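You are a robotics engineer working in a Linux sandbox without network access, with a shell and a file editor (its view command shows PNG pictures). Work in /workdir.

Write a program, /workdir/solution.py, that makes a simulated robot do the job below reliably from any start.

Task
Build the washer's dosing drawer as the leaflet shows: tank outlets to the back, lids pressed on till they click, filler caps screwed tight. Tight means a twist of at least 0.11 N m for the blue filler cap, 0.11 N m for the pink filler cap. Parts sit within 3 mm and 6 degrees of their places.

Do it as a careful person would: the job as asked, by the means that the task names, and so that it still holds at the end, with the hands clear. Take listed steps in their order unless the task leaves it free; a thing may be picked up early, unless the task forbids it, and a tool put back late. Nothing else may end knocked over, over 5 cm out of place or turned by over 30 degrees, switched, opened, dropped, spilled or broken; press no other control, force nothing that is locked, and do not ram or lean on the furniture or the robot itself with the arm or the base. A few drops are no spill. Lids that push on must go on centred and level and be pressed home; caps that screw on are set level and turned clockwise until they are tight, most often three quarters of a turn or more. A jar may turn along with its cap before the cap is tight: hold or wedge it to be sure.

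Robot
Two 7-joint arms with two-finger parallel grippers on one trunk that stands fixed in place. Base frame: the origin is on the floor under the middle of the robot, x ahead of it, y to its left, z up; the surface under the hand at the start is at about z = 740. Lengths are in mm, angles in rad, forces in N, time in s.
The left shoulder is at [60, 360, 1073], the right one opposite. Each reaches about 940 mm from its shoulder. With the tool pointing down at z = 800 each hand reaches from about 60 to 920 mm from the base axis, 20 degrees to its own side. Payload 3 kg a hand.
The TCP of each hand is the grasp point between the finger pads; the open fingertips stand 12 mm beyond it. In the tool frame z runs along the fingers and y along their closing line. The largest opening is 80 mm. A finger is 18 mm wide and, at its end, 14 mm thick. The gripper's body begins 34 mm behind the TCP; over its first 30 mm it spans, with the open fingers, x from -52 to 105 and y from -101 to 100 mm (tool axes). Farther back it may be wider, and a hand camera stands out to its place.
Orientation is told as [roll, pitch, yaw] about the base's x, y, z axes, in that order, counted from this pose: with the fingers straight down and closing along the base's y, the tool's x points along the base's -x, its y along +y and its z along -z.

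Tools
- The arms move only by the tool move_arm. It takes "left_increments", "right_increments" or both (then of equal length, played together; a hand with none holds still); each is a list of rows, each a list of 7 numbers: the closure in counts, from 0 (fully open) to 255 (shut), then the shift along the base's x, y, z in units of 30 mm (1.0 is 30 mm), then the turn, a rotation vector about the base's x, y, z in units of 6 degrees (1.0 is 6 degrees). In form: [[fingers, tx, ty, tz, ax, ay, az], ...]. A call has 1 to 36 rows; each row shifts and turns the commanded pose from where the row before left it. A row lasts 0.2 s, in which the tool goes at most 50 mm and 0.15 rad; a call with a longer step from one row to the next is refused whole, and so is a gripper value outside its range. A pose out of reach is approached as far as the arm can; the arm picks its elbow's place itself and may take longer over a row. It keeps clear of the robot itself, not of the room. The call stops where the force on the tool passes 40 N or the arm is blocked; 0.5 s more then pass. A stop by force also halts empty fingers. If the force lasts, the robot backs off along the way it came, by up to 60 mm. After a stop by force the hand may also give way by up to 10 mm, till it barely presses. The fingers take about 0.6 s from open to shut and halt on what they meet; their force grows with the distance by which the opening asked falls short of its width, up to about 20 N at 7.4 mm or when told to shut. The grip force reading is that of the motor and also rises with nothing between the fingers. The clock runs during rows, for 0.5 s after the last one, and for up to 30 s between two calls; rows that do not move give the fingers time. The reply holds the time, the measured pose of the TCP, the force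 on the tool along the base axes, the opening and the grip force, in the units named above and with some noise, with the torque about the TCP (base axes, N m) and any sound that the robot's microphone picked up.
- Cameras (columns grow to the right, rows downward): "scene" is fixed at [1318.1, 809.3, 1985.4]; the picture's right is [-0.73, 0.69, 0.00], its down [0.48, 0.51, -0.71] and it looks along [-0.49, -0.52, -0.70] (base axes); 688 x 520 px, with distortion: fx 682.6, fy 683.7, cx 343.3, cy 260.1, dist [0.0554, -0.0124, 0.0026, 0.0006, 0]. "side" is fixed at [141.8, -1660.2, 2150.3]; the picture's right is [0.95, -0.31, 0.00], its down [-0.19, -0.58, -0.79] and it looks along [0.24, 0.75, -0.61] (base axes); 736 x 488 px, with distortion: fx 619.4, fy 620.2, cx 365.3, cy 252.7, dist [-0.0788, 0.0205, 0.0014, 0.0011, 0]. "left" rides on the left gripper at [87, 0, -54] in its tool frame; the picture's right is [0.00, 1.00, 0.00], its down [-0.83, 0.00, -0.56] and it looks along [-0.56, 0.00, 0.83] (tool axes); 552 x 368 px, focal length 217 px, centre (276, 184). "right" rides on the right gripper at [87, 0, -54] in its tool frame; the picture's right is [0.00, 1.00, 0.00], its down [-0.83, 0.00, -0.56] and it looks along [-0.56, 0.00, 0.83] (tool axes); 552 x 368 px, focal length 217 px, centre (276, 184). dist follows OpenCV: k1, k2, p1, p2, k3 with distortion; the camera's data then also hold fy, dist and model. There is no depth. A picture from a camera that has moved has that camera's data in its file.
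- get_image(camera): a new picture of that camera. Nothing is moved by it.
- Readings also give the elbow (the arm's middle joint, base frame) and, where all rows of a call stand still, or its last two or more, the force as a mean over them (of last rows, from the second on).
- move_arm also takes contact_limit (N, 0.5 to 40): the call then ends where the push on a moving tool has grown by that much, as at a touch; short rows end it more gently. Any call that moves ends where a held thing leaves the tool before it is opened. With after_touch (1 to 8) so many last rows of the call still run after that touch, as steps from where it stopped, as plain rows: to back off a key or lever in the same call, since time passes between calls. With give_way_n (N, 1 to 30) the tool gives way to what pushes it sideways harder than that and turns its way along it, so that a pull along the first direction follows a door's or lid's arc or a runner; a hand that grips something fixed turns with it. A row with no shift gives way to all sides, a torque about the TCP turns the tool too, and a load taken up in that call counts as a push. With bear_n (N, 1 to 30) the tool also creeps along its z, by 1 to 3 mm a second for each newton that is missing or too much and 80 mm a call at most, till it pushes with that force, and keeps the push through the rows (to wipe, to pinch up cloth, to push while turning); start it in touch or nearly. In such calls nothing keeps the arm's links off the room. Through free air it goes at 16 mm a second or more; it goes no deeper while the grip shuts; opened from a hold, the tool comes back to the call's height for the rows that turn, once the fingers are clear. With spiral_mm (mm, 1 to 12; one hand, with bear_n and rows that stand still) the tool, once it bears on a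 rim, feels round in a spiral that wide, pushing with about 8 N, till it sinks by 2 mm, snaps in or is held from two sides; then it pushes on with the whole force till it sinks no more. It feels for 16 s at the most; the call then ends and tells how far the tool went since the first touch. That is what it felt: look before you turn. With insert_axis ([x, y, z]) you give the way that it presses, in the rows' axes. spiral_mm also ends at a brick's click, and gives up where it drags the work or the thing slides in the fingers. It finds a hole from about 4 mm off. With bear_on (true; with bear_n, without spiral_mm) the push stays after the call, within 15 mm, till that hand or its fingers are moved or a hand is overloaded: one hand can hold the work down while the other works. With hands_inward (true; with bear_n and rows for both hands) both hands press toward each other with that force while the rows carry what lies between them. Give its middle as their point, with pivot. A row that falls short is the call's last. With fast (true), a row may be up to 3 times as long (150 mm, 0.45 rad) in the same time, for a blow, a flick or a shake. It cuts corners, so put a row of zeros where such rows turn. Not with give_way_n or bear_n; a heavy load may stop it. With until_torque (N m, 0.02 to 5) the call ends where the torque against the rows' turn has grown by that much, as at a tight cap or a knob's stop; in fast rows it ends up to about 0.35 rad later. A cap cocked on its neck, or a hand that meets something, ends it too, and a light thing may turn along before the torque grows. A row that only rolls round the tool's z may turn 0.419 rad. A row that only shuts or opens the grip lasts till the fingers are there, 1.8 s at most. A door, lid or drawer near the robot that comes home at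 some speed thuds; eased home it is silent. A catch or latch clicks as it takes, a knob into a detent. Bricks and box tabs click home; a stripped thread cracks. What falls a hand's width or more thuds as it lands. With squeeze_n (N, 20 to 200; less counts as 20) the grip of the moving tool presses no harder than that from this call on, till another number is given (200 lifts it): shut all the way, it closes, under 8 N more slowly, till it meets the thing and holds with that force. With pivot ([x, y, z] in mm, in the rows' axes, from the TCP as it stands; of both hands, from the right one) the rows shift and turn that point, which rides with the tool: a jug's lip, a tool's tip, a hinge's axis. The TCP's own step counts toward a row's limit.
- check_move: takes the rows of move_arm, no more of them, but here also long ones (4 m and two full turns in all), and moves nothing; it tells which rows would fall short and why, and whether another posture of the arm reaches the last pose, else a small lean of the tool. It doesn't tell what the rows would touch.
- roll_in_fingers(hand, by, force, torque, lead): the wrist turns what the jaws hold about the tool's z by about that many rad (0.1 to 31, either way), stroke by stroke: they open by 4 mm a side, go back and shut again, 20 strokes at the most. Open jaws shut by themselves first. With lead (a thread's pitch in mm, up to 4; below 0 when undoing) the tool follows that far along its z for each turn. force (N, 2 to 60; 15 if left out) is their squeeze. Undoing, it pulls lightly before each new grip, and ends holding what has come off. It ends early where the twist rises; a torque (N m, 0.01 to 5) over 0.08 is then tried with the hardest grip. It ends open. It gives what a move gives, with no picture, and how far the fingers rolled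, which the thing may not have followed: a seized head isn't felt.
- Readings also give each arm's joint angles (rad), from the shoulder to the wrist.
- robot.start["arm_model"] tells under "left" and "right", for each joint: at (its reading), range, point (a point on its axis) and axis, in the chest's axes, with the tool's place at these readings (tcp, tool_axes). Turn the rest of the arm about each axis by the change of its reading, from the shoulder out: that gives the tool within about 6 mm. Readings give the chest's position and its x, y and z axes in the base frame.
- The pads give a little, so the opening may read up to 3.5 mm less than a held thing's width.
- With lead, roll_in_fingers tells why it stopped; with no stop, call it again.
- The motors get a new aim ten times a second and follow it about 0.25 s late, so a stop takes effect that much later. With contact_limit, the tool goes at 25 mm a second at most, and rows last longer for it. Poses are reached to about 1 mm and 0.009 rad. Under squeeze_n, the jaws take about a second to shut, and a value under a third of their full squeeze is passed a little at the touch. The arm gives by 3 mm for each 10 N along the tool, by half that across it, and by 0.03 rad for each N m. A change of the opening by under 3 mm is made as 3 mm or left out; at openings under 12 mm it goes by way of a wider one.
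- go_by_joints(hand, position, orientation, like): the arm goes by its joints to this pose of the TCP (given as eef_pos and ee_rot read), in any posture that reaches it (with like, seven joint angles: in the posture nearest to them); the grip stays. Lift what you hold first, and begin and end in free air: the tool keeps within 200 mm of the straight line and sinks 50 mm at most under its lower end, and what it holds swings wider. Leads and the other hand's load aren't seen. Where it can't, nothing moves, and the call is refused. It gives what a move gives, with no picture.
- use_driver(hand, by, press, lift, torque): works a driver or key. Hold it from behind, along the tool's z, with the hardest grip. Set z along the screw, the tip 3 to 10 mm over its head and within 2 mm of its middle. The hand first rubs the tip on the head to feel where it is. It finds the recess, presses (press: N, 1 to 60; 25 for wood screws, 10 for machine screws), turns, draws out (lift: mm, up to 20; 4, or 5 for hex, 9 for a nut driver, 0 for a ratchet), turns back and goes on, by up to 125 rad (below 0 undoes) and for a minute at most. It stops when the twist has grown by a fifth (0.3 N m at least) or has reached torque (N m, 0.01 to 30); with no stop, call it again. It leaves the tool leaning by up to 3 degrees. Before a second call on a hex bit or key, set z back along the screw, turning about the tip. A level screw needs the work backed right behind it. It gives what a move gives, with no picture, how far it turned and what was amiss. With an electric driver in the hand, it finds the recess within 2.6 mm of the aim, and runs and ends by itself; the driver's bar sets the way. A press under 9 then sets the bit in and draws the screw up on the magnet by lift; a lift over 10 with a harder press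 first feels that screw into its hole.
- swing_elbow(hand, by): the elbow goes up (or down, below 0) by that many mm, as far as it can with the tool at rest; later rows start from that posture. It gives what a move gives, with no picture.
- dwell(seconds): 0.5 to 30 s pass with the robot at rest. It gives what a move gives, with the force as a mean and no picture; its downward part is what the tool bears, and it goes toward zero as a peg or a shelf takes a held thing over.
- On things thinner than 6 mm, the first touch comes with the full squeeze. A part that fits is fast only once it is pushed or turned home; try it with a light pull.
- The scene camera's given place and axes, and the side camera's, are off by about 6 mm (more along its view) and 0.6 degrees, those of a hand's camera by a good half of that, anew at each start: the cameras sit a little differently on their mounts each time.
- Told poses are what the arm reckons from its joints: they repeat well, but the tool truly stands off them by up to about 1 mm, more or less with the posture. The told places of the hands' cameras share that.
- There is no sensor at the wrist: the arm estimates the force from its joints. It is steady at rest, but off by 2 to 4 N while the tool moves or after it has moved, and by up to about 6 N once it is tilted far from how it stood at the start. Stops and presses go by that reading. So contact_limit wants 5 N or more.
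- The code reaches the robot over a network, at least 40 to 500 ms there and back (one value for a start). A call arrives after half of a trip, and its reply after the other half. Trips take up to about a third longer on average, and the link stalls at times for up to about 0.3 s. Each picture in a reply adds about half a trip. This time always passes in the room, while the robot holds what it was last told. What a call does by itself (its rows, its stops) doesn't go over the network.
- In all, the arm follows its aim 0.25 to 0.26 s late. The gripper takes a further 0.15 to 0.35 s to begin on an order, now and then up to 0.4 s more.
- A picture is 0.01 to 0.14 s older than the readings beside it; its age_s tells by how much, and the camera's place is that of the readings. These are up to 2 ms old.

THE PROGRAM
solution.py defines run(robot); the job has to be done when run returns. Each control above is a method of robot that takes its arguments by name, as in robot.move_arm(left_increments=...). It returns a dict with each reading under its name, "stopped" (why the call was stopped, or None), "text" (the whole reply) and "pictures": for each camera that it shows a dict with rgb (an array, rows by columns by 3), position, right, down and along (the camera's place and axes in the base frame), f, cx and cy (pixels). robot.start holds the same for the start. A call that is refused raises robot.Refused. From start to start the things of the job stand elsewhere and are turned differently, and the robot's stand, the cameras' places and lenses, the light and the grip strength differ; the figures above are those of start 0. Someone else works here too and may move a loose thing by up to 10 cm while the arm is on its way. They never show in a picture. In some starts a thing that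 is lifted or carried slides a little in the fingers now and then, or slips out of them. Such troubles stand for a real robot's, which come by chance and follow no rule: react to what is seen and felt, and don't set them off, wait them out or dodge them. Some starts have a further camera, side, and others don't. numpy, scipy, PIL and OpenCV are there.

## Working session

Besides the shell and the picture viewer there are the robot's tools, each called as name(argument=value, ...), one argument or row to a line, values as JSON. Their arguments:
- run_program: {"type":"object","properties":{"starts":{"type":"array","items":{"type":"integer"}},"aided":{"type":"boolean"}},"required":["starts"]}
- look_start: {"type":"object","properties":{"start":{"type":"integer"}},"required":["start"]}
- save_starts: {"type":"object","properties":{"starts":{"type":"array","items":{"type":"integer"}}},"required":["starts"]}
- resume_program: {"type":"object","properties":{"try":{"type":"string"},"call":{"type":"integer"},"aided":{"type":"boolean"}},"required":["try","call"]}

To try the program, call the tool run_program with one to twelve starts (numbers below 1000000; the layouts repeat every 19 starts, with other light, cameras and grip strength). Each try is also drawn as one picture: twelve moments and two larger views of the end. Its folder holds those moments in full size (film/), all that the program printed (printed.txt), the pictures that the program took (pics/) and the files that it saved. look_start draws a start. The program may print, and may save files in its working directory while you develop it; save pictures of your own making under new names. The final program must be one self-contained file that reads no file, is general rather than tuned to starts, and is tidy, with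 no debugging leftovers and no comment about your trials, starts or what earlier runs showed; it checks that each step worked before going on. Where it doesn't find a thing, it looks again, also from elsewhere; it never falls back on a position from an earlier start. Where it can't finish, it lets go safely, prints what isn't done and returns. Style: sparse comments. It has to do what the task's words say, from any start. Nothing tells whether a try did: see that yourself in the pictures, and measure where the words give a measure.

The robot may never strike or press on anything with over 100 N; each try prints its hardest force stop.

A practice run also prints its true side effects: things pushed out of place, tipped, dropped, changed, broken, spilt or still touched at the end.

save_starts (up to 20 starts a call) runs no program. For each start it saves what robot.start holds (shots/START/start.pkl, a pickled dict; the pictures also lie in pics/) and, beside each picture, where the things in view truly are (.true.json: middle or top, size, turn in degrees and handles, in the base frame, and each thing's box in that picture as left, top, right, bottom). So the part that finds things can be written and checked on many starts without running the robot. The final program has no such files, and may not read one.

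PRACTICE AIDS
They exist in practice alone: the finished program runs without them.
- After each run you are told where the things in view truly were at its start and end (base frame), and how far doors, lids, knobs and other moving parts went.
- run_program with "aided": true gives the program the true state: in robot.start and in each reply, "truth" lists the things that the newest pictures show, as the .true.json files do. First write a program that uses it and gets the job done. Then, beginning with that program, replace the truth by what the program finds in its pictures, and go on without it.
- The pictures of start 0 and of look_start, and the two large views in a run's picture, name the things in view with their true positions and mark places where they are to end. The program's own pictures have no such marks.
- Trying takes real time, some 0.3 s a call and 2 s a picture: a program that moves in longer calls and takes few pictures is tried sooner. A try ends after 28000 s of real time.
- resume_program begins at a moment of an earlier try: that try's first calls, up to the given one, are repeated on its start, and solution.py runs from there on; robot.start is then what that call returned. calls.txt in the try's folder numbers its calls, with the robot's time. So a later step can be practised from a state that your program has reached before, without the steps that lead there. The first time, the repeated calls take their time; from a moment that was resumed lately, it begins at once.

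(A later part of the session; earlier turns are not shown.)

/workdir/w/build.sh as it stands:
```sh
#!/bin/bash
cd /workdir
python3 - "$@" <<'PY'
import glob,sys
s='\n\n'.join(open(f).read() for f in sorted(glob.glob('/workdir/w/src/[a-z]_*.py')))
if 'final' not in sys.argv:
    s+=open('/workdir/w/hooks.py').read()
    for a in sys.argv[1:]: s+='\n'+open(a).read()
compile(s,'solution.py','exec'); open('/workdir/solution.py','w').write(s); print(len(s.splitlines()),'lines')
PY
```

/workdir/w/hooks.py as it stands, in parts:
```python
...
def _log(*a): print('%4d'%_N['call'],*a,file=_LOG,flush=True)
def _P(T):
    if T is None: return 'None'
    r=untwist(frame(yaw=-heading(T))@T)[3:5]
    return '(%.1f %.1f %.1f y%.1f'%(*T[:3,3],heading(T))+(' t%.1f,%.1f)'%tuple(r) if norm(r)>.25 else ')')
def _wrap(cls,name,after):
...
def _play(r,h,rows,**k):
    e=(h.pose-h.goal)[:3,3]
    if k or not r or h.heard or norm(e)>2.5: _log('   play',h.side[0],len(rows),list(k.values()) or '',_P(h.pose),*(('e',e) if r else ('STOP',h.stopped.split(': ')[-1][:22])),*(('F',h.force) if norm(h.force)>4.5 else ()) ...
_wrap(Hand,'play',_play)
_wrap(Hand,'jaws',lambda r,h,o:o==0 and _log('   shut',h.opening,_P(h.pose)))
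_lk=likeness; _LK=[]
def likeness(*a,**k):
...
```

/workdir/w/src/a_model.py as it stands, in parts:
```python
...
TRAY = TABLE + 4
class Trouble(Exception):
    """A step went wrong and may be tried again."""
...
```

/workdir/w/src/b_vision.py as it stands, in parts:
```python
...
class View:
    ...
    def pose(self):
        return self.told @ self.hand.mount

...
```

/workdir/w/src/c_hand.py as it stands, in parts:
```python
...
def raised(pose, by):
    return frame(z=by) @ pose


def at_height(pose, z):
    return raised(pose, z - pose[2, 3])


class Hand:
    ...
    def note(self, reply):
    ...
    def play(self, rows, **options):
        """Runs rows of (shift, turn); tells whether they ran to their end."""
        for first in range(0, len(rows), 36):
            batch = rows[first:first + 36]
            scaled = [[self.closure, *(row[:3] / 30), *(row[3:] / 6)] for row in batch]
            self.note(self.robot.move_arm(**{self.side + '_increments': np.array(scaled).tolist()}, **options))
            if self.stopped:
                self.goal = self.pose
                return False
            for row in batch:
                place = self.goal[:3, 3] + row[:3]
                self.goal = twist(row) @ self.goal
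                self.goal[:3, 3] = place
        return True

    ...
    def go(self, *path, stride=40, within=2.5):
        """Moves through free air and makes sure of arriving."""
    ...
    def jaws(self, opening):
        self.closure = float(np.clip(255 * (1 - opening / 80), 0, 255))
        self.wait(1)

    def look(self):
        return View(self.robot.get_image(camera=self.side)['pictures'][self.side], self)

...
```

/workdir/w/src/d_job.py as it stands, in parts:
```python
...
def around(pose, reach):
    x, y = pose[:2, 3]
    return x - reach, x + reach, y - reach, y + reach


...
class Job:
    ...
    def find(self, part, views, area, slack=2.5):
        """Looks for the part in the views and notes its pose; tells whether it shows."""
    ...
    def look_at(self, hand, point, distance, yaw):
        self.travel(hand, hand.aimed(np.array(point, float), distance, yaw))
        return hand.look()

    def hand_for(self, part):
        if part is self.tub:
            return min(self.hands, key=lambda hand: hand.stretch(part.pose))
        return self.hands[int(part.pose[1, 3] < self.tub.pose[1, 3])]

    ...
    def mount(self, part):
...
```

```bash
cd /workdir/w; cat src/d_job.py
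```

```text
# ---------------------------------------------------------------- the job

WORKSPACE = (450, 1000, -620, 620)
LIKELY = 0.42


class Part:
    """A part of the drawer.

    seat: its place on the parent; entry: how far over the seat it begins to engage;
    grips: (hand pose on the part, width between the pads).
    """

    def __init__(self, name, shape, grips, parent=None, seat=(0, 0, 0), entry=0.0, sign=0):
        self.name, self.shape, self.grips = name, shape.sampled(), grips
        self.parent, self.entry, self.sign = parent, entry, sign
        self.seat = frame(*seat)
        self.in_tub = parent.in_tub @ self.seat if parent else np.eye(4)
        self.pose = None
        self.seated = parent is None
        self.done = False


def grips(width, places, yaws=(90, -90)):
    return [(frame(*place, yaw), width) for place in places for yaw in yaws]


def around(pose, reach):
    x, y = pose[:2, 3]
    return x - reach, x + reach, y - reach, y + reach


def gap_between(shape, pose, other, other_pose):
    if norm(pose[:2, 3] - other_pose[:2, 3]) > shape.sampled().radius + other.sampled().radius + 30:
        return 30.0
    there = inv(other_pose) @ pose
    return min(other.distance(carry(there, shape.points)).min(), shape.distance(carry(inv(there), other.points)).min())


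class Job:
    def __init__(self, robot):
        self.hands = [Hand(robot, 'left'), Hand(robot, 'right')]
        any_way = range(0, 360, 15)
        self.tub = Part('tub', TUB, grips(3, [(x, y, 34) for x in (-31.6, 31.6) for y in (10, 45, -48)])
                        + grips(3, [(x, y, 34) for x in (-90.3, 90.3) for y in (0, 45, -45)])
                        + grips(3, [(0, -67.3, 34), (0, 67.3, 36)], (0, 180)))
        self.flap = Part('gel flap', FLAP, grips(59, [(0, 0, 47)]), self.tub, (0, -19, 4), 31, -1)
        self.tanks, self.floats, self.tubes, self.lids, self.caps = [], [], [], [], []
        for name, colour, sign in (('blue', BLUE, 1), ('pink', PINK, -1)):
            tank = Part(name + ' tank', tank_shape(colour), grips(54, [(0, y, 51) for y in (3, 15, -10, 30, -25)]),
                        self.tub, (-61 * sign, 0, 4), 33, sign)
            lid = Part(name + ' lid', lid_shape(colour), grips(54, [(0, y, 17.5) for y in (0, 12, -12, 26, -26)]),
                       tank, (0, 0, 56.4), 4, sign)
            self.tanks.append(tank)
            self.lids.append(lid)
            self.floats.append(Part(name + ' tank\'s float', FLOAT, grips(26, [(0, 0, 19)], any_way),
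                                    tank, (0, -32, 4), 48, sign))
            self.tubes.append(Part(name + ' tank\'s filter tube', TUBE, grips(16, [(0, 0, 50)], any_way),
                                   tank, (0, 36, 4), 20, sign))
            self.caps.append(Part(name + ' filler cap', cap_shape(colour), grips(32, [(0, 0, 16)], any_way),
                                  lid, (0, 0, 13.6), 10, sign))
        self.front = Part('drawer front', FRONT, grips(14, [(x, 0, 64) for x in (0, 15, -15)], (0, 180)),
                          self.tub, (0, -88.2, 0), 24, 1)
        self.order = [self.flap, *self.tanks, self.floats[0], self.tubes[0], self.floats[1], self.tubes[1],
                      *self.lids, *self.caps, self.front]
        self.parts = [self.tub] + self.order
        self.wholes = {}

    # ------------------------------------------------------------ what stands where

    def things(self, *but):
        """Shapes and poses of all parts whose place is known."""
        for hand in self.hands:
            if hand.load:
                hand.load.pose = hand.pose @ inv(hand.hold)
        for part in self.order:
            if part.seated:
                part.pose = self.tub.pose @ part.in_tub
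        return [(part.shape, part.pose) for part in self.parts if part.pose is not None and part not in but]

    def members(self, part):
        return [p for p in self.parts if p.seated] if part is self.tub else [part]

    def whole(self, part):
        """The part's shape; for the tub, with all that has been put into it."""
        members = tuple(self.members(part))
        if len(members) == 1:
            return part.shape
        if members not in self.wholes:
            self.wholes[members] = joined([(p.shape, p.in_tub[:3, 3]) for p in members]).sampled()
        return self.wholes[members]

    def find(self, part, views, area, slack=2.5):
        """Looks for the part in the views and notes its pose; tells whether it shows."""
        shape, others = self.whole(part), self.things(*self.members(part))
        level = TABLE if part is self.tub else TRAY
        guesses = scan(shape, frame(z=level), views, area, 6 if shape.radius < 40 else 3)
        if shape.turns == 1:
            guesses += [guess @ frame(yaw=180) for guess in guesses]
        guesses = [(guess, 0) for guess in guesses]
        if part.pose is not None:
            guesses.append((frame(*part.pose[:2, 3], level, heading(part.pose)), 0.06))
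        best, score = None, 0.33 if len(self.members(part)) > 1 else LIKELY
        for guess, credit in guesses:
            if any(gap_between(shape, guess, *other) < -2 for other in others):
                continue
            pose = fit(shape, guess, views, slack * ON_TABLE, others)
            merit = likeness(shape, pose, views, others) + credit
            if merit > score:
                best, score = pose, merit
        if best is not None:
            part.pose = best
        return best is not None

    def survey(self):
        """Each hand looks over its side, learns how its camera sits and finds the parts there."""
        middle = []
        for hand, tank in zip(self.hands, self.tanks):
            half = (*WORKSPACE[:2], *sorted((-60 * hand.sign, WORKSPACE[3] * hand.sign)))
            views = [self.look_at(hand, (640, 280 * hand.sign, TRAY), 330, 0)]
            if not self.find(tank, views, half, 4):
                raise Trouble(f'the {tank.name} was not found')
            centre = tank.pose[:3, 3] + (20, 50 * hand.sign, 0)
            views += [self.look_at(hand, centre, 290, yaw * hand.sign) for yaw in (70, -70)]
            tank.pose = calibrate(hand, views, [(tank.shape, tank.pose)], 4)[0][0][1]
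            views += [self.look_at(hand, tank.pose[:3, 3] + (0, 0, 40), 190, yaw * hand.sign) for yaw in (-110, -20, 70)]
            tank.pose = calibrate(hand, views, [(tank.shape, tank.pose)], 1.5)[0][0][1]
            for part in sorted(self.order, key=lambda p: -p.shape.radius):
                if part.sign == hand.sign:
                    self.find(part, views, half)
            middle.append(self.look_at(hand, tank.pose[:3, 3] + (30, -200 * hand.sign, 0), 290, 0))
            self.park(hand)
        self.find(self.tub, middle, (*WORKSPACE[:2], -300, 300))

    # ------------------------------------------------------------ getting about

    def park(self, hand):
        self.travel(hand, frame(520, 400 * hand.sign, 1000))

    @staticmethod
    def parked(hand, pose):
        return hand.sign * pose[1, 3] > 380 and pose[2, 3] > 990

    def travel(self, hand, target):
        """Up, over all that stands on the table, and down to the target."""
        other = self.hands[hand is self.hands[0]]
        if not self.parked(other, other.goal) and not self.parked(hand, target):
            self.park(other)
        top = max([TABLE + 76] + [carry(pose, shape.points)[:, 2].max() for shape, pose in self.things(hand.load)])
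        ends = []
        for pose in (hand.goal, target):
            low = carry(pose @ inv(hand.hold), hand.load.shape.points)[:, 2].min() if hand.load else np.inf
            low = min(low, carry(pose, finger_shape(80).sampled().points)[:, 2].min())
            ends.append(raised(pose, max(0, top + 12 - low)))
        step = untwist(inv(hand.goal) @ target)
        if norm((target - hand.goal)[:2, 3]) < 12 and norm(step[3:]) < 8:
            ends = [at_height(pose, max(hand.goal[2, 3], target[2, 3])) for pose in (hand.goal, target)]
        hand.go(*ends, target, stride=28 if hand.load else 45)

    def look_at(self, hand, point, distance, yaw):
        self.travel(hand, hand.aimed(np.array(point, float), distance, yaw))
        return hand.look()

    def hand_for(self, part):
        if part is self.tub:
            return min(self.hands, key=lambda hand: hand.stretch(part.pose))
        return self.hands[int(part.pose[1, 3] < self.tub.pose[1, 3])]

    # ------------------------------------------------------------ taking hold

    def goals(self, part):
        """The poses that count as the part's place."""
        base = self.tub.pose @ part.in_tub
        return [base @ frame(yaw=yaw) for yaw in {0: range(0, 360, 15), 1: [0], 2: [0, 180]}[part.shape.turns]]

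    def room(self, pose, opening, things):
        """Least gap between the hand at this pose and the things."""
        fingers = finger_shape(opening).sampled()
        return min([gap_between(shape, pose, *thing) for thing in things for shape in (fingers, PALM)] + [30])

    def choose_grip(self, hand, part, goals):
        """The grip with the best room and reach: (hand pose on the part, width, opening)."""
        others = self.things(*self.members(part))
        options = []
        for (rank, (grip, width)), lean in itertools.product(enumerate(part.grips), (0, -7, 7, -14, 14, -22, 22)):
            hold = grip @ frame(z=-12, pitch=lean) @ frame(z=12) if lean else grip
            hold = raised(hold, 9 * np.sin(np.radians(abs(lean))))
            pose = part.pose @ hold
            if hand.reaches(pose) and hand.reaches(raised(pose, 60)) and any(hand.reaches(g @ hold) for g in goals):
                cost = abs(lean) / 3 + norm(grip[:2, 3]) / 12 + max(0, hand.stretch(pose) - 685) / 8
                options.append((cost + abs(hand.yaw(pose) + 20 * hand.sign) / 90, hold, width))
        best = None
        for cost, hold, width in sorted(options, key=lambda option: option[0]):
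            if best and cost > best[0]:
                break
            pose = part.pose @ hold
            for spare in (14, 8):
                gap = min(self.room(pose, width + spare, others),
                          gap_between(PALM, pose, self.whole(part), part.pose) + 4)
                total = cost + (14 - spare) / 5 + max(0, 6 - gap) + 4 * max(0, 1 - gap)
                if not best or total < best[0]:
                    best = total, hold, width, width + spare
        if not best:
            raise Trouble(f'the {part.name} is out of reach')
        return best[1:]

    def pick(self, hand, part, goals):
        hold, width, opening = self.choose_grip(hand, part, goals)
        hand.jaws(80)
        for _ in range(4):
            before = part.pose
            self.travel(hand, raised(before @ hold, 50))
            if not self.find(part, [hand.look()], around(before, 115), 1.5):
                raise Trouble(f'the {part.name} is not where it was')
            if not part.shape.turns:
                part.pose = part.pose @ frame(yaw=heading(before) - heading(part.pose))
            elif part.shape.turns == 2 and abs(wrap(heading(before) - heading(part.pose))) > 90:
                part.pose = part.pose @ frame(yaw=180)
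            step = untwist(inv(before) @ part.pose)
            if norm(step[:3]) < 4 and norm(step[3:]) < 4:
                break
            hold, width, opening = self.choose_grip(hand, part, goals)
        target = part.pose @ hold
        hand.jaws(opening)
        hand.go(raised(target, 32))
        if not hand.feel(target, 8, 5):
            hand.go(raised(hand.goal, 40))
            raise Trouble(f'a finger met something beside the {part.name}')
        hand.jaws(0)
        if not -4 < hand.opening - width < 2.5 or hand.opening < 1.5:
            hand.jaws(opening)
            hand.go(raised(hand.goal, 40))
            raise Trouble(f'the {part.name} is not properly between the fingers')
        shift = untwist(inv(target) @ hand.pose) * (1, 0, 1, 0, 1, 0)
        hand.load, hand.hold, hand.origin = part, hold @ twist(shift), part.pose
        if part is not self.tub:
            views, others = [hand.look()], self.things(part)
            pose = fit(part.shape, part.pose, views, (1, 1, 0.1, 0.05, 0.05, 0.5), others)
            hand.hold = inv(pose) @ hand.pose
            hand.first_sight = self.in_hand(hand, views)[0]

    def in_hand(self, hand, views):
        """The held part's pose in the hand's frame as the pictures show it, and how sure that is."""
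        part, others = hand.load, self.things(hand.load)
        axes = np.abs(hand.hold[:3, :3])
        pose = fit(part.shape, part.pose, views, np.r_[axes @ (2.5, 0.3, 2.5), axes @ (0.4, 3, 0.6)], others)
        return inv(hand.pose) @ pose, likeness(part.shape, pose, views, others)

    def let_go(self, hand, spare=8):
        self.things()
        hand.load = None
        hand.jaws(hand.opening + spare + 1)
        hand.go(raised(hand.goal, 35))

    # ------------------------------------------------------------ the steps

    def tub_spot(self):
        """Between the trays, front towards the robot, and near enough for both hands."""
        x, y = np.mean([tank.pose[:2, 3] for tank in self.tanks], axis=0)
        for nearer in range(20, 80, 5):
            spot = frame(x - nearer, y, TABLE, -90)
            if all(hand.stretch(spot @ frame(-61 * hand.sign, 36, 60)) < 675 for hand in self.hands):
                break
        return spot

    def set_tub(self):
        spot = self.tub_spot()
        hand = self.hand_for(self.tub)
        self.pick(hand, self.tub, [spot])
        lift = 4 if norm(hand.hold[:2, 3]) < 40 else 0.5
        over = frame(*spot[:3, 3], heading(self.tub.pose)) @ hand.hold
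        hand.go(raised(hand.goal, lift), raised(over, lift), stride=15)
        end = spot @ hand.hold
        turn = hand.yaw(end) - hand.yaw(over)
        arc = [spot @ frame(yaw=-turn * share) @ hand.hold for share in np.linspace(1, 0, int(abs(turn) / 7.5) + 2)]
        hand.go(*[raised(pose, lift) for pose in arc])
        hand.feel(end, 8, 2)
        self.let_go(hand, 14)

    def sight(self, hand, part):
        """From one picture, renews the poses of the held part and of its place."""
        views = [hand.look()]
        if not self.find(self.tub, views, around(self.tub.pose, 115), 2):
            raise Trouble('the tub is not where it was')
        parent, others = part.parent, self.things(part.parent)
        base = fit(parent.shape, parent.pose, views, ON_TABLE, others)
        seen, merit = self.in_hand(hand, views)
        slide = untwist(inv(hand.first_sight) @ seen)
        if norm(slide[:3]) > 1.5 or norm(slide[3:]) > 1.5:
            hand.hold = hand.hold @ hand.first_sight @ inv(seen)
            hand.first_sight = seen
        return base @ part.seat

    def place(self, hand, part, force=8):
        """Carries the held part over its place, lines it up by sight and lowers it in."""
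        others = [(p.shape, p.pose) for p in self.members(self.tub)]
        width = hand.opening + 6
        stop = 32 if part in self.floats else 0
        ends = [raised(goal, stop) @ hand.hold for goal in self.goals(part)]
        costs = [-min(self.room(end, width, others), 3) + abs(hand.yaw(end) + 30 * hand.sign) / 200
                 if hand.reaches(end) else np.inf for end in ends]
        spin = inv(self.tub.pose @ part.in_tub) @ self.goals(part)[int(np.argmin(costs))]
        seat = self.tub.pose @ part.in_tub
        for attempt in range(5):
            for _ in range(3):
                self.travel(hand, raised(seat @ spin @ hand.hold, part.entry + 10))
                before = hand.goal
                seat = self.sight(hand, part)
                step = untwist(inv(before) @ raised(seat @ spin @ hand.hold, part.entry + 10))
                if norm(step[:2]) < 2 and norm(step[3:]) < 2:
                    break
            end = raised(seat @ spin @ hand.hold, stop)
            hand.go(raised(end, part.entry - stop + 5))
            hand.go(raised(end, part.entry - stop + 2))
            hand.feel(raised(end, -6 if not stop else 0), force, 3)
            short = hand.pose[2, 3] - end[2, 3]
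            if short < (7 if part in self.caps else 3):
                return
            hand.go(at_height(hand.goal, end[2, 3] + part.entry - stop + 10))
        raise Trouble(f'the {part.name} does not go in')

    def press(self, hand, lid):
        """Presses the lid home with a fingertip on either side of its neck."""
        top = frame(*(self.tub.pose @ lid.in_tub @ frame(z=25.6))[:3, 3], heading(hand.goal))
        hand.jaws(30)
        hand.go(raised(top, 8))
        hand.feel(raised(top, -16), 22, 2)
        hand.go(raised(top, 30))

    def steady(self, hand, lid):
        """Sets closed fingertips on the lid, leaning well away, so that the drawer cannot turn."""
        top = self.tub.pose @ lid.in_tub
        outward = np.sign(lid.in_tub[0, 3])
        poses = [top @ frame(17 * outward, y, 13.6 + 15, 90 + 90 * outward, pitch) for pitch in (-48, -40) for y in (-45, 45)]
        others = self.things(*self.members(self.tub))
        pose = max(poses, key=lambda p: min(self.room(p, 0, others), 10) + 100 * hand.reaches(p))
        hand.jaws(0)
        hand.go(at_height(hand.goal, 1000), pose @ frame(z=100), raised(pose, 10))
        hand.feel(raised(pose, -8), 6, 2)
        hand.move(raised(hand.goal, -4))

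    def screw(self, hand, cap):
        """Turns the cap clockwise till it is tight, while the other hand steadies the drawer."""
        helper = self.hands[hand is self.hands[0]]
        centre = cap.pose
        target = frame(*centre[:3, 3], hand.free_yaw(centre) + 45) @ frame(z=16.5)
        hand.jaws(44)
        hand.go(raised(target, 30))
        self.steady(helper, self.lids[cap is self.caps[0]])
        hand.go(raised(target, 15))
        hand.feel(target, 8, 3)
        for _ in range(4):
            r = hand.robot.roll_in_fingers(hand=hand.side, by=12, force=20, torque=0.2, lead=3)
            hand.note(r)
            hand.goal = hand.pose
            _log('   roll', _P(hand.pose), hand.opening, [l for l in r['text'].splitlines() if not l.startswith(('t:', 'left', 'right', 'chest'))], helper.force)
            if 'twist' in r['text'] or 'torque of' in r['text']:
                break
        hand.jaws(0)
        for k in range(3):
            hand.wait(5)
            _log('    rest', hand.torque[2])
        for k in range(8):
            hand.play([np.array([0, 0, 0, 0, 0, -1.0])] + [np.zeros(6)] * 4)
            _log('    twist', _P(hand.pose), hand.torque[2], hand.heard)
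        hand.jaws(44)
        hand.wait(5)
        _log('    open', _P(hand.pose), hand.torque[2])
        hand.go(raised(hand.goal, 35))
        helper.goal = helper.pose
        helper.go(raised(helper.goal, 15), raised(helper.goal, 15) @ frame(z=100))
        self.park(helper)

    def mount(self, part):
        hand = self.hand_for(part)
        self.pick(hand, part, self.goals(part))
        self.place(hand, part)
        self.let_go(hand, 4 if part in self.floats + self.tubes else 8)
        if part in self.caps:
            self.screw(hand, part)
        part.seated = True
        if part in self.lids:
            self.press(hand, part)

    def build(self):
        self.survey()
        self.set_tub()
        for part in self.order:
            self.mount(part)
        for hand in self.hands:
            self.park(hand)


def run(robot):
    Job(robot).build()
```

View /workdir/start0/pics/000_scene.png

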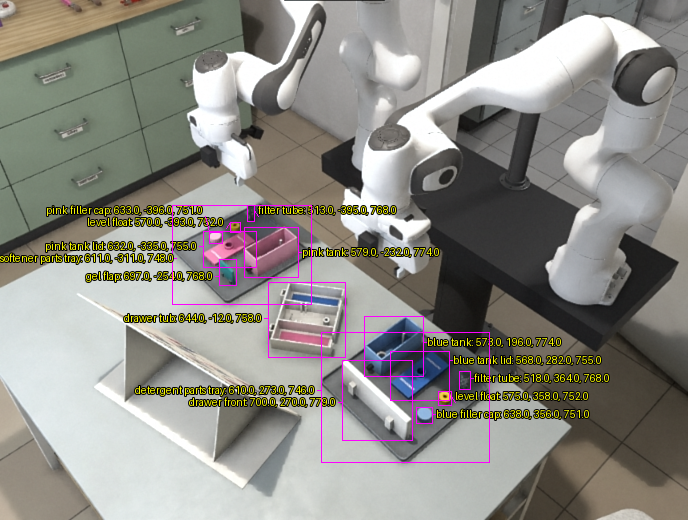

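```bash
cd /workdir; ls; ls runs; ls runs/020*/ | head -30; cat runs/020*/printed.txt | head -40
```

```text
pics
runs
shots
solution.py
start0
w
002_start1
003_start0
004_start0
005_start0
006_start0
007_start0
008_start0
009_start0
010_start0
011_start0
012_start0
013_start0
014_start0
015_start0
016_start0
017_start0
018_start0
019_start1
020_start1
calls.txt
film
film.png
finds.pkl
log.txt
pics
printed.txt
solution.py
v001.pkl
v002.pkl
v003.pkl
v004.pkl
v005.pkl
v006.pkl
v007.pkl
v008.pkl
v009.pkl
v010.pkl
v011.pkl
v012.pkl
v013.pkl
v014.pkl
v015.pkl
v016.pkl
v017.pkl
v018.pkl
v019.pkl
v020.pkl
v021.pkl
v022.pkl
t 605.4 calls 313 pics 59 cpu 80
```

```bash
cd /workdir; ls w; grep -v "   pic\|   play" runs/020*/log.txt | cut -c1-150 | head -120
```

```text
a.png
b.png
build.sh
devlib.py
explib.py
geo.py
geofit.pkl
geofit.py
hooks.py
mont.py
scenes.png
show.txt
src
vis0.py
   3   find blue tank True (685.8 249.2 744.0 y-90.7) 0.77/0.59 [1]
   7   cal left [1.66, -1.44, -5.23, 0.37, 0.04, 0.19] 3
  13   cal left [1.32, -1.65, -4.72, 0.32, 0.17, -0.04] 6
  13   find drawer front True (814.8 328.6 744.0 y-90.2) 0.59/0.48 [1, 2, 3, 4, 5, 6]
  13   find blue tank True (681.5 251.1 744.0 y-90.3) 0.76/0.61 [1, 2, 3, 4, 5, 6]
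  13   find blue lid True (699.8 341.6 744.0 y75.0) 0.73/0.41 [1, 2, 3, 4, 5, 6]
  13   find blue filler cap True (749.4 413.5 744.0 y0.0) 0.68/0.00 [1, 2, 3, 4, 5, 6]
  13   find blue tank's float True (686.2 414.0 744.0 y0.0) 0.66/0.24 [1, 2, 3, 4, 5, 6]
  13   find blue tank's filter tube True (629.2 417.8 744.0 y0.0) 0.65/0.27 [1, 2, 3, 4, 5, 6]
  18   find pink tank True (689.5 -195.6 744.0 y-83.1) 0.67/0.50 [8]
  22   cal right [0.02, 2.25, -0.41, 0.38, -0.21, -0.31] 3
  28   cal right [0.53, 2.33, -0.35, 0.39, -0.32, -0.45] 6
  28   find pink tank True (688.9 -197.1 744.0 y-83.1) 0.67/0.53 [8, 9, 10, 11, 12, 13]
  28   find pink lid True (699.3 -282.7 744.0 y96.9) 0.63/0.36 [8, 9, 10, 11, 12, 13]
  28   find gel flap True (816.2 -199.9 744.0 y97.0) 0.64/0.32 [8, 9, 10, 11, 12, 13]
  28   find pink filler cap True (775.7 -350.6 744.0 y-0.0) 0.61/0.00 [8, 9, 10, 11, 12, 13]
  28   find pink tank's float True (712.8 -358.6 744.0 y-0.0) 0.56/0.21 [8, 9, 10, 11, 12, 13]
  28   find pink tank's filter tube True (656.1 -369.0 744.0 y0.0) 0.59/0.24 [8, 9, 10, 11, 12, 13]
  31   find tub True (738.3 24.4 740.0 y81.9) 0.49/0.35 [7, 14]
  31   grip tub l (-31.6 10.0 34.0 y-90.0) (3, 17)
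  34   find tub True (738.9 24.6 740.0 y82.0) 0.60/0.36 [15]
  38    shut 3.2 (724.6 -5.4 774.2 y-8.0)
  43   grip gel flap r (0.0 0.0 47.0 y-90.0) (59, 73)
  47   find gel flap True (816.0 -199.6 744.0 y97.0) 0.73/0.34 [16]
  51    shut 58.0 (815.6 -199.9 790.0 y6.8)
  52    inhand (0.8 0.4 -46.0 y90.2) bias [ 0.3 -0.   0.4 -0.1 -1.1  0.1] 0.72
  54   find tub True (663.2 28.2 740.0 y-90.2) 0.52/0.26 [18]
  54    inhand (0.8 0.4 -46.0 y90.2) slide [ 0.4  0.2  0.1 -0.1 -0.5  0.1] 0.79
  54   sight gel flap seat (644.2 28.2 744.0 y-90.2) dtub [-1.  -1.9 -0.3] [0.79]
  56   find tub True (663.5 27.9 740.0 y-90.2) 0.54/0.27 [19]
  56    inhand (0.8 0.4 -46.0 y90.2) slide [ 0.9 -0.1  0.5 -0.  -0.7  0.2] 0.81
  56   sight gel flap seat (644.5 28.0 744.0 y-90.2) dtub [0.3 0.3 0. ] [0.81]
  59   place ok ['gel flap'] t=118
  61  mount ok ['gel flap'] t=120
  61   grip blue tank l (0.0 3.0 51.0 y90.0) (54, 68)
  65   find blue tank True (682.4 251.2 744.0 y-90.2) 0.70/0.51 [20]
  69    shut 53.6 (685.7 251.3 795.3 y-0.4)
  70    inhand (-3.5 0.1 -51.1 y-89.7) bias [-0.2  0.1  0.5  0.1  0.3 -0.1] 0.68
  72   find tub True (660.9 26.7 740.0 y-90.5) 0.57/0.29 [22]
  72    inhand (-3.5 0.1 -51.1 y-89.7) slide [-0.2 -0.3  0.   0.   0.1  0.2] 0.71
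  72   sight blue tank seat (661.3 87.7 744.0 y-90.5) dtub [ 1.2 -2.6 -0.3] [0.71]
  74   find tub True (660.6 26.8 740.0 y-90.4) 0.60/0.30 [23]
  74    inhand (-3.5 0.1 -51.1 y-89.7) slide [-0.2 -0.4 -0.2  0.   0.1  0.2] 0.71
  74   sight blue tank seat (661.1 87.8 744.0 y-90.4) dtub [-0.1 -0.2  0. ] [0.71]
  77   place ok ['blue tank'] t=147
  79  mount ok ['blue tank'] t=149
  79   grip pink tank r (0.0 3.0 51.0 y90.0) (54, 68)
  83   find pink tank True (688.8 -196.3 744.0 y-83.1) 0.61/0.47 [24]
  87    shut 53.6 (691.8 -195.7 795.0 y6.9)
  88    inhand (-3.2 0.5 -50.9 y-90.0) bias [-0.1 -0.1  0.1 -0.2  0.2  0.1] 0.57
  90   find tub True (661.4 27.5 740.0 y-90.3) 0.45/0.19 [26]
  90    inhand (-3.2 0.5 -50.9 y-90.0) slide [-0.2 -0.2 -0.5  0.   0.  -0. ] 0.56
  90   sight pink tank seat (661.0 -34.1 744.0 y-90.0) dtub [-0.7  0.7  0.1] [0.56]
  93   place ok ['pink tank'] t=172
  95  mount ok ['pink tank'] t=174
  95   grip blue tank's float l (0.0 0.0 19.0 y-15.0) (26, 40)
  99   find blue tank's float True (686.5 413.1 744.0 y0.0) 0.76/0.26 [27]
 103    shut 24.1 (686.6 413.0 762.3 y-14.9)
 104    inhand (1.3 0.1 -18.3 y15.0) bias [-2.3 -0.   1.6 -0.1  0.3  0. ] 0.83
 106   find tub True (659.8 25.8 740.0 y-91.0) 0.56/0.25 [29]
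 106    inhand (1.3 0.1 -18.3 y15.0) slide [-0.  -1.3 -1.9  0.1  0.6 -0. ] 0.81
 106   sight blue tank's float seat (628.9 86.0 748.0 y-90.3) dtub [ 1.8 -1.6 -0.7] [0.81]
 108   find tub True (659.6 24.7 740.0 y-90.3) 0.60/0.28 [30]
 108    inhand (1.2 -1.2 -20.2 y15.0 t0.2,0.6) slide [-0.1  0.1 -0.1 -0.2  0.1  0. ] 0.76
 108   sight blue tank's float seat (627.9 85.9 748.0 y-90.3) dtub [ 1.1 -0.1  0.7] [0.76]
 111   place ok ["blue tank's float"] t=200
 113  mount ok ["blue tank's float"] t=202
 113   grip blue tank's filter tube l (0.0 0.0 50.0 y-15.0) (16, 30)
 116   find blue tank's filter tube True (629.6 416.8 744.0 y0.0) 0.84/0.22 [31]
 120    shut 14.8 (630.8 416.3 793.8 y-15.4)
 121    inhand (-0.6 -0.2 -49.8 y15.0) bias [-1.1  0.2  0.6  0.5  0.5 -0. ] 0.70
 123   find tub True (659.0 25.7 740.0 y-89.9) 0.55/0.25 [33]
 123    inhand (-0.6 -0.2 -49.8 y15.0) slide [ 0.5 -0.6 -1.2 -0.3 -0.5  0. ] 0.51
 123   sight blue tank's filter tube seat (694.8 86.5 748.0 y-90.0) dtub [-1.  -0.7  0.4] [0.51]
 126   place ok ["blue tank's filter tube"] t=223
 128  mount ok ["blue tank's filter tube"] t=225
 128   grip pink tank's float r (0.0 0.0 19.0 y15.0) (26, 40)
 132   find pink tank's float True (712.0 -356.9 744.0 y-0.0) 0.68/0.26 [34]
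 136    shut 24.8 (711.8 -356.9 762.6 y15.3 t0.2,-0.3)
 137    inhand (1.7 0.2 -18.6 y-15.0 t-0.1,0.3) bias [-0.7 -0.   0.6 -0.2 -1.   0. ] 0.77
 139   find tub True (660.2 26.1 740.0 y-89.4) 0.49/0.20 [36]
 139    inhand (1.7 0.2 -18.6 y-15.0 t-0.1,0.3) slide [-3.  -0.4  0.5  0.3  1.6 -0. ] 0.64
 139   sight pink tank's float seat (629.1 -35.3 748.0 y-89.3) dtub [-0.4  1.2  0.5] [0.64]
 141   find tub True (660.0 26.6 740.0 y-89.6) 0.48/0.19 [37]
 141    inhand (-1.3 -0.2 -18.1 y-15.0 t-0.2,1.9) slide [ 0.2  0.6  0.3 -0.1  0.7  0. ] 0.68
 141   sight pink tank's float seat (628.8 -34.6 748.0 y-89.3) dtub [-0.5 -0.2 -0.1] [0.68]
 144   place ok ["pink tank's float"] t=251
 146  mount ok ["pink tank's float"] t=253
 146   grip pink tank's filter tube r (0.0 0.0 50.0 y15.0) (16, 30)
 149   find pink tank's filter tube True (656.1 -368.1 744.0 y0.0) 0.65/0.23 [38]
 153    shut 14.8 (656.7 -368.4 793.3 y14.9)
 154    inhand (-0.1 0.8 -49.3 y-15.0) bias [-0.6  0.2  0.5  0.7  0.1 -0. ] 0.54
 156   find tub True (658.3 26.3 740.0 y-90.5) 0.51/0.12 [40]
 156    inhand (-0.1 0.8 -49.3 y-15.0) slide [ 0.4  0.3 -0.8  0.5  0.5  0. ] 0.51
 156   sight pink tank's filter tube seat (693.8 -34.8 748.0 y-90.5) dtub [ 0.3 -1.7 -0.9] [0.51]
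 158   find tub True (658.3 26.2 740.0 y-90.4) 0.50/0.12 [41]
 158    inhand (-0.1 0.8 -49.3 y-15.0) slide [ 0.3  0.3 -0.6  0.4  0.9  0. ] 0.47
 158   sight pink tank's filter tube seat (693.8 -34.7 748.0 y-90.4) dtub [ 0.1 -0.   0. ] [0.47]
 161   place ok ["pink tank's filter tube"] t=277
 163  mount ok ["pink tank's filter tube"] t=280
 163   grip blue lid l (0.0 0.0 17.5 y-90.0) (54, 68)
 167   find blue lid True (700.3 341.1 744.0 y75.0) 0.72/0.38 [42]
 171    shut 53.3 (700.5 340.9 761.9 y-15.0)
 172    inhand (0.4 -0.2 -17.7 y89.7) bias [-0.6 -0.2  0.9 -0.   0.2  0.3] 0.70
 174   find tub True (656.7 25.1 740.0 y-91.0) 0.46/0.18 [44]
 174    inhand (0.4 -0.2 -17.7 y89.7) slide [-0.6  0.  -3.1  0.   0.  -0.1] 0.70
 174   sight blue lid seat (657.8 86.1 800.4 y-90.9) dtub [ 1.2 -1.6 -0.6] [0.7]
 177   place ok ['blue lid'] t=302
 183  mount ok ['blue lid'] t=310
 183   grip pink lid r (0.0 0.0 17.5 y-90.0) (54, 68)
 187   find pink lid True (699.2 -281.9 744.0 y96.9) 0.59/0.34 [45]
 191    shut 53.3 (699.5 -282.2 761.4 y6.9)
 192    inhand (0.0 0.1 -17.4 y90.0) bias [-0.3  0.5  1.1  0.   0.1 -0. ] 0.64
 194   find tub True (658.8 25.9 740.0 y-90.6) 0.48/0.15 [47]
 194    inhand (0.0 0.1 -17.4 y90.0) slide [-0.1 -0.3 -0.2 -0.1 -0.1 -0. ] 0.57
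 194   sight pink lid seat (658.2 -34.3 800.4 y-90.9) dtub [-0.9  2.   0.4] [0.57]
 196   find tub True (658.9 25.8 740.0 y-90.5) 0.46/0.21 [48]
 196    inhand (0.0 0.1 -17.4 y90.0) slide [ 0.  -0.1 -0.1 -0.1 -0.2 -0.1] 0.57
 196   sight pink lid seat (658.3 -34.4 800.4 y-91.1) dtub [0.1 0.1 0. ] [0.57]
 199   place ok ['pink lid'] t=334
```

```bash
cd /workdir/w; python3 - <<'E'
p='src/d_job.py'; s=open(p).read()
a=s.index("        for _ in range(4):\n            r = hand.robot.roll_in_fingers"); b=s.index("        hand.go(raised(hand.goal, 35))\n        helper.goal")
s=s[:a]+'''        turned = hand.roll(by=12, force=20, torque=0.25, lead=3)
        hand.jaws(44)
'''+s[b:]
s=s.replace('''        for part in self.order:
            self.mount(part)
''','''        for part in self.order:
            for _ in range(3):
                try:
                    self.mount(part)
                    break
                except Trouble as trouble:
                    print(trouble)
                    for hand in self.hands:
                        if hand.load:
                            raise
                    hand = self.hand_for(part)
                    hand.jaws(80)
                    hand.go(at_height(hand.goal, 900))
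                    views = [self.look_at(hand, part.pose[:3, 3] * (1, 1, 0) + (0, 0, TRAY), 260, yaw * hand.sign) for yaw in (-60, 30)]
                    if not self.find(part, views, around(part.pose, 150)):
                        raise
''')
open(p,'w').write(s)
p='src/c_hand.py'; s=open(p).read()
s=s.replace('''    def look(self):''','''    def roll(self, **options):
        reply = self.robot.roll_in_fingers(hand=self.side, **options)
        self.note(reply)
        self.goal = self.pose
        return reply['fingers rolled']

    def look(self):''')
s=s.replace('''            if self.stopped:
                self.goal = self.pose
                return False
''','''            if self.stopped:
                self.goal = self.pose
                if self.load and 'left the' in self.stopped:
                    part, self.load = self.load, None
                    part.pose = self.pose @ inv(self.hold)
                    raise Trouble(f'the {part.name} slipped out of the fingers')
                return False
''')
open(p,'w').write(s)
p='hooks.py'; s=open(p).read()
s=s.replace("_lk=likeness;","_wrap(Hand,'roll',lambda r,h,**k:_log('   roll',r,_P(h.pose),h.stopped,h.heard))\n_lk=likeness;")
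s=s.replace("h.stopped.split(': ')[-1][:22]","h.stopped.split(': ')[-1][:32]")
open(p,'w').write(s)
E
./build.sh
```

```text
1104 lines
```

run_program(
  starts=[2,3,4,5,6,7],
)

```text
start 2: the program ran to its end; ended at 583 s after 287 calls; force stops 0; side effects: none; picture: runs/021_start2/film.png
truly, at the start (base frame, mm): drawer tub middle [792.0, 6.0, 758.0], turned 153.0 degrees; blue tank middle [691.0, 238.0, 774.0], turned -80.0 degrees; filter tube middle [602.0, 390.0, 768.0], turned -80.0 degrees; level float middle [658.0, 396.0, 752.0], turned -80.0 degrees; pink tank middle [684.0, -186.0, 774.0], turned -92.0 degrees; filter tube middle [617.0, -349.0, 768.0], turned -92.0 degrees; level float middle [674.0, -347.0, 752.0], turned -92.0 degrees; gel flap middle [802.0, -209.0, 768.0], turned -92.0 degrees; drawer front middle [799.0, 337.0, 779.0], turned -80.0 degrees; blue tank lid middle [668.0, 321.0, 755.0], turned -80.0 degrees; blue filler cap middle [720.0, 408.0, 751.0], turned -80.0 degrees; pink tank lid middle [673.0, -271.0, 755.0], turned -92.0 degrees; pink filler cap middle [753.0, -349.0, 751.0], turned -29.0 degrees; detergent parts tray middle [711.0, 321.0, 746.0], turned -80.0 degrees; softener parts tray middle [716.0, -265.0, 748.0], turned -92.0 degrees
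truly, at the end (base frame, mm): drawer tub middle [649.0, 26.0, 758.0], turned -92.0 degrees; blue tank middle [664.0, 87.0, 774.0], turned -92.0 degrees; filter tube middle [693.0, 87.0, 772.0], turned -111.0 degrees; level float middle [624.0, 88.0, 756.0], turned -161.0 degrees; pink tank middle [660.0, -35.0, 774.0], turned -92.0 degrees; filter tube middle [688.0, -35.0, 772.0], turned -63.0 degrees; level float middle [621.0, -33.0, 756.0], turned -18.0 degrees; gel flap middle [635.0, 26.0, 768.0], turned -92.0 degrees; drawer front middle [565.0, 30.0, 776.0], turned -92.0 degrees; blue tank lid middle [657.0, 87.0, 811.0], turned -92.0 degrees; blue filler cap middle [657.0, 87.0, 820.0], turned 69.0 degrees; pink tank lid middle [653.0, -34.0, 811.0], turned -92.0 degrees; pink filler cap middle [653.0, -34.0, 820.0], turned 164.0 degrees; detergent parts tray middle [711.0, 321.0, 746.0], turned -80.0 degrees; softener parts tray middle [716.0, -265.0, 748.0], turned -92.0 degrees
truly, parts that move: green mailer front wall turns from 90 (shut) to 0 (open) degrees: 0 at the start, 0 to 0 on the way, 0 at the end; green mailer right front ear turns from 90 (shut) to 0 (open) degrees: -0 at the start, -0 to -0 on the way, -0 at the end; green mailer right inner wall turns from 90 (shut) to 0 (open) degrees: 0 at the start, 0 to 0 on the way, 0 at the end
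t 582.9 calls 287 pics 59 cpu 84

start 3: the program ran to its end; ended at 345 s after 188 calls; force stops 0; side effects: dd sieve1 is still touched; picture: runs/021_start3/film.png
truly, at the start (base frame, mm): drawer tub middle [759.0, 37.0, 758.0], turned -49.0 degrees; blue tank middle [690.0, 242.0, 774.0], turned -83.0 degrees; filter tube middle [610.0, 400.0, 768.0], turned -83.0 degrees; level float middle [667.0, 402.0, 752.0], turned -83.0 degrees; pink tank middle [690.0, -192.0, 774.0], turned -90.0 degrees; filter tube middle [630.0, -358.0, 768.0], turned -90.0 degrees; level float middle [687.0, -354.0, 752.0], turned -90.0 degrees; gel flap middle [809.0, -210.0, 768.0], turned -90.0 degrees; drawer front middle [805.0, 334.0, 779.0], turned -83.0 degrees; blue tank lid middle [673.0, 326.0, 755.0], turned -83.0 degrees; blue filler cap middle [730.0, 410.0, 751.0], turned -83.0 degrees; pink tank lid middle [683.0, -278.0, 755.0], turned -90.0 degrees; pink filler cap middle [750.0, -354.0, 751.0], turned -90.0 degrees; softener parts tray middle [725.0, -270.0, 748.0], turned -90.0 degrees; detergent parts tray middle [715.0, 323.0, 746.0], turned -83.0 degrees
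truly, at the end (base frame, mm): drawer tub middle [653.0, 23.0, 758.0], turned -90.0 degrees; blue tank middle [665.0, 84.0, 774.0], turned -89.0 degrees; filter tube middle [694.0, 85.0, 772.0], turned -114.0 degrees; level float middle [626.0, 84.0, 756.0], turned -128.0 degrees; pink tank middle [666.0, -38.0, 774.0], turned -90.0 degrees; filter tube middle [688.0, -45.0, 805.0], turned -57.0 degrees; level float middle [627.0, -38.0, 756.0], turned -15.0 degrees; gel flap middle [639.0, 24.0, 768.0], turned -90.0 degrees; drawer front middle [805.0, 334.0, 779.0], turned -83.0 degrees; blue tank lid middle [673.0, 326.0, 755.0], turned -83.0 degrees; blue filler cap middle [730.0, 410.0, 751.0], turned -83.0 degrees; pink tank lid middle [683.0, -278.0, 755.0], turned -90.0 degrees; pink filler cap middle [750.0, -354.0, 751.0], turned -90.0 degrees; softener parts tray middle [725.0, -270.0, 748.0], turned -90.0 degrees; detergent parts tray middle [715.0, 323.0, 746.0], turned -83.0 degrees; drawer leaflet middle [1129.0, 70.0, 873.0], turned -75.0 degrees
the pink tank's filter tube does not go in
<run_path>.Trouble: the pink tank's filter tube does not go in
t 345.1 calls 188 pics 46 cpu 63

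start 4: the program ran to its end; ended at 143 s after 86 calls; force stops 0; side effects: dd gate is still touched; picture: runs/021_start4/film.png
truly, at the start (base frame, mm): drawer tub middle [735.0, 112.0, 758.0], turned -32.0 degrees; blue tank middle [694.0, 302.0, 774.0], turned -90.0 degrees; filter tube middle [634.0, 468.0, 768.0], turned -90.0 degrees; level float middle [691.0, 464.0, 752.0], turned -90.0 degrees; pink tank middle [684.0, -135.0, 774.0], turned -86.0 degrees; filter tube middle [635.0, -305.0, 768.0], turned -86.0 degrees; level float middle [676.0, -285.0, 752.0], turned 93.0 degrees; gel flap middle [803.0, -145.0, 768.0], turned -86.0 degrees; drawer front middle [819.0, 380.0, 779.0], turned -90.0 degrees; blue tank lid middle [687.0, 388.0, 755.0], turned -90.0 degrees; blue filler cap middle [754.0, 464.0, 751.0], turned -90.0 degrees; pink tank lid middle [682.0, -221.0, 755.0], turned -86.0 degrees; pink filler cap middle [738.0, -283.0, 751.0], turned -105.0 degrees; detergent parts tray middle [729.0, 380.0, 746.0], turned -90.0 degrees; softener parts tray middle [724.0, -210.0, 748.0], turned -86.0 degrees
truly, at the end (base frame, mm): drawer tub middle [649.0, 83.0, 758.0], turned -90.0 degrees; blue tank middle [694.0, 302.0, 774.0], turned -90.0 degrees; filter tube middle [634.0, 468.0, 768.0], turned -90.0 degrees; level float middle [691.0, 464.0, 752.0], turned -90.0 degrees; pink tank middle [684.0, -135.0, 774.0], turned -86.0 degrees; filter tube middle [635.0, -305.0, 768.0], turned -86.0 degrees; level float middle [676.0, -285.0, 752.0], turned 93.0 degrees; gel flap middle [633.0, 83.0, 809.0], turned -90.0 degrees; drawer front middle [819.0, 380.0, 779.0], turned -90.0 degrees; blue tank lid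 middle [687.0, 388.0, 755.0], turned -90.0 degrees; blue filler cap middle [754.0, 464.0, 751.0], turned -90.0 degrees; pink tank lid middle [682.0, -221.0, 755.0], turned -86.0 degrees; pink filler cap middle [738.0, -283.0, 751.0], turned -105.0 degrees; softener parts tray middle [724.0, -210.0, 748.0], turned -86.0 degrees; detergent parts tray middle [729.0, 380.0, 746.0], turned -90.0 degrees
the gel flap does not go in
<run_path>.Trouble: the gel flap does not go in
t 143.4 calls 86 pics 24 cpu 34

start 5: the program ran to its end; ended at 644 s after 319 calls; force stops 0; side effects: dd front is still touched; picture: runs/021_start5/film.png
truly, at the start (base frame, mm): drawer tub middle [834.0, -64.0, 758.0], turned 150.0 degrees; blue tank middle [760.0, 152.0, 774.0], turned -72.0 degrees; filter tube middle [652.0, 292.0, 768.0], turned -72.0 degrees; level float middle [708.0, 305.0, 752.0], turned -72.0 degrees; pink tank middle [730.0, -289.0, 774.0], turned -89.0 degrees; filter tube middle [672.0, -455.0, 768.0], turned -89.0 degrees; level float middle [729.0, -451.0, 752.0], turned -89.0 degrees; gel flap middle [848.0, -305.0, 768.0], turned -89.0 degrees; drawer front middle [855.0, 264.0, 779.0], turned -72.0 degrees; blue tank lid middle [727.0, 232.0, 755.0], turned -72.0 degrees; blue filler cap middle [768.0, 324.0, 751.0], turned -72.0 degrees; pink tank lid middle [724.0, -375.0, 755.0], turned -89.0 degrees; pink filler cap middle [787.0, -435.0, 751.0], turned -24.0 degrees; softener parts tray middle [766.0, -366.0, 748.0], turned -89.0 degrees; detergent parts tray middle [770.0, 237.0, 746.0], turned -72.0 degrees
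truly, at the end (base frame, mm): drawer tub middle [679.0, -64.0, 758.0], turned -90.0 degrees; blue tank middle [691.0, -4.0, 774.0], turned -90.0 degrees; filter tube middle [720.0, -3.0, 772.0], turned -99.0 degrees; level float middle [652.0, -4.0, 756.0], turned -148.0 degrees; pink tank middle [691.0, -125.0, 774.0], turned -90.0 degrees; filter tube middle [720.0, -125.0, 772.0], turned -58.0 degrees; level float middle [651.0, -125.0, 756.0], turned -42.0 degrees; gel flap middle [665.0, -64.0, 768.0], turned -90.0 degrees; drawer front middle [596.0, -64.0, 806.0], turned -90.0 degrees; blue tank lid middle [684.0, -4.0, 811.0], turned -90.0 degrees; blue filler cap middle [684.0, -4.0, 820.0], turned 63.0 degrees; pink tank lid middle [684.0, -125.0, 811.0], turned -90.0 degrees; pink filler cap middle [684.0, -125.0, 820.0], turned 172.0 degrees; detergent parts tray middle [770.0, 237.0, 746.0], turned -72.0 degrees; softener parts tray middle [766.0, -366.0, 748.0], turned -89.0 degrees
truly, parts that move: green mailer left front ear turns from 90 (shut) to 0 (open) degrees: -0 at the start, -0 to -0 on the way, -0 at the end; green mailer front wall turns from 90 (shut) to 0 (open) degrees: 0 at the start, 0 to 0 on the way, 0 at the end; green mailer right front ear turns from 90 (shut) to 0 (open) degrees: -0 at the start, -0 to -0 on the way, -0 at the end
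the drawer front does not go in
<run_path>.Trouble: the drawer front does not go in
t 643.5 calls 319 pics 66 cpu 93

start 6: the program ran to its end; ended at 594 s after 276 calls; force stops 0; side effects: none; picture: runs/021_start6/film.png
truly, at the start (base frame, mm): drawer tub middle [703.0, -103.0, 758.0], turned -164.0 degrees; blue tank middle [647.0, 153.0, 774.0], turned -79.0 degrees; filter tube middle [555.0, 304.0, 768.0], turned -79.0 degrees; level float middle [612.0, 312.0, 752.0], turned -79.0 degrees; pink tank middle [640.0, -292.0, 774.0], turned -90.0 degrees; filter tube middle [580.0, -458.0, 768.0], turned -90.0 degrees; level float middle [637.0, -454.0, 752.0], turned -90.0 degrees; gel flap middle [758.0, -310.0, 768.0], turned -90.0 degrees; drawer front middle [754.0, 254.0, 779.0], turned -79.0 degrees; blue tank lid middle [623.0, 236.0, 755.0], turned -79.0 degrees; blue filler cap middle [674.0, 324.0, 751.0], turned -79.0 degrees; pink tank lid middle [633.0, -378.0, 755.0], turned -90.0 degrees; pink filler cap middle [700.0, -454.0, 751.0], turned -90.0 degrees; detergent parts tray middle [666.0, 237.0, 746.0], turned -79.0 degrees; softener parts tray middle [675.0, -370.0, 748.0], turned -90.0 degrees
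truly, at the end (base frame, mm): drawer tub middle [607.0, -71.0, 758.0], turned -90.0 degrees; blue tank middle [620.0, -10.0, 774.0], turned -90.0 degrees; filter tube middle [649.0, -10.0, 772.0], turned -107.0 degrees; level float middle [580.0, -10.0, 756.0], turned -153.0 degrees; pink tank middle [620.0, -132.0, 774.0], turned -90.0 degrees; filter tube middle [648.0, -131.0, 772.0], turned -43.0 degrees; level float middle [580.0, -132.0, 756.0], turned -14.0 degrees; gel flap middle [594.0, -71.0, 768.0], turned -90.0 degrees; drawer front middle [524.0, -70.0, 776.0], turned -90.0 degrees; blue tank lid middle [613.0, -10.0, 811.0], turned -90.0 degrees; blue filler cap middle [613.0, -10.0, 820.0], turned 72.0 degrees; pink tank lid middle [612.0, -132.0, 811.0], turned -90.0 degrees; pink filler cap middle [612.0, -132.0, 820.0], turned 105.0 degrees; softener parts tray middle [675.0, -370.0, 748.0], turned -90.0 degrees; detergent parts tray middle [666.0, 237.0, 746.0], turned -79.0 degrees
truly, parts that move: green mailer right front ear turns from 90 (shut) to 0 (open) degrees: -0 at the start, -0 to -0 on the way, -0 at the end
t 593.6 calls 276 pics 54 cpu 75

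start 7: the program ran to its end; ended at 557 s after 286 calls; force stops 0; side effects: none; picture: runs/021_start7/film.png
truly, at the start (base frame, mm): drawer tub middle [652.0, -11.0, 758.0], turned 75.0 degrees; blue tank middle [622.0, 192.0, 774.0], turned -96.0 degrees; filter tube middle [579.0, 363.0, 768.0], turned -96.0 degrees; level float middle [635.0, 353.0, 752.0], turned -96.0 degrees; pink tank middle [648.0, -234.0, 774.0], turned -85.0 degrees; filter tube middle [604.0, -405.0, 768.0], turned -85.0 degrees; level float middle [660.0, -396.0, 752.0], turned -85.0 degrees; gel flap middle [768.0, -241.0, 768.0], turned -85.0 degrees; drawer front middle [754.0, 256.0, 779.0], turned -96.0 degrees; blue tank lid middle [624.0, 278.0, 755.0], turned -96.0 degrees; blue filler cap middle [698.0, 346.0, 751.0], turned -96.0 degrees; pink tank lid middle [649.0, -321.0, 755.0], turned -85.0 degrees; pink filler cap middle [723.0, -390.0, 751.0], turned -85.0 degrees; detergent parts tray middle [665.0, 266.0, 746.0], turned -96.0 degrees; softener parts tray middle [690.0, -309.0, 748.0], turned -85.0 degrees
truly, at the end (base frame, mm): drawer tub middle [596.0, -79.0, 758.0], turned -95.0 degrees; blue tank middle [613.0, -19.0, 774.0], turned -95.0 degrees; filter tube middle [642.0, -22.0, 772.0], turned -130.0 degrees; level float middle [573.0, -16.0, 756.0], turned -146.0 degrees; pink tank middle [603.0, -141.0, 774.0], turned -95.0 degrees; filter tube middle [632.0, -143.0, 772.0], turned -59.0 degrees; level float middle [564.0, -138.0, 756.0], turned -43.0 degrees; gel flap middle [583.0, -78.0, 768.0], turned -95.0 degrees; drawer front middle [512.0, -72.0, 776.0], turned -95.0 degrees; blue tank lid middle [606.0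, -19.0, 812.0], turned -95.0 degrees; blue filler cap middle [606.0, -19.0, 821.0], turned 64.0 degrees; pink tank lid middle [596.0, -140.0, 811.0], turned -95.0 degrees; pink filler cap middle [596.0, -140.0, 820.0], turned 105.0 degrees; softener parts tray middle [690.0, -309.0, 748.0], turned -85.0 degrees; detergent parts tray middle [665.0, 265.0, 746.0], turned -96.0 degrees
truly, parts that move: green mailer right front ear turns from 90 (shut) to 0 (open) degrees: -0 at the start, -0 to -0 on the way, -0 at the end
t 557.1 calls 286 pics 59 cpu 84
```

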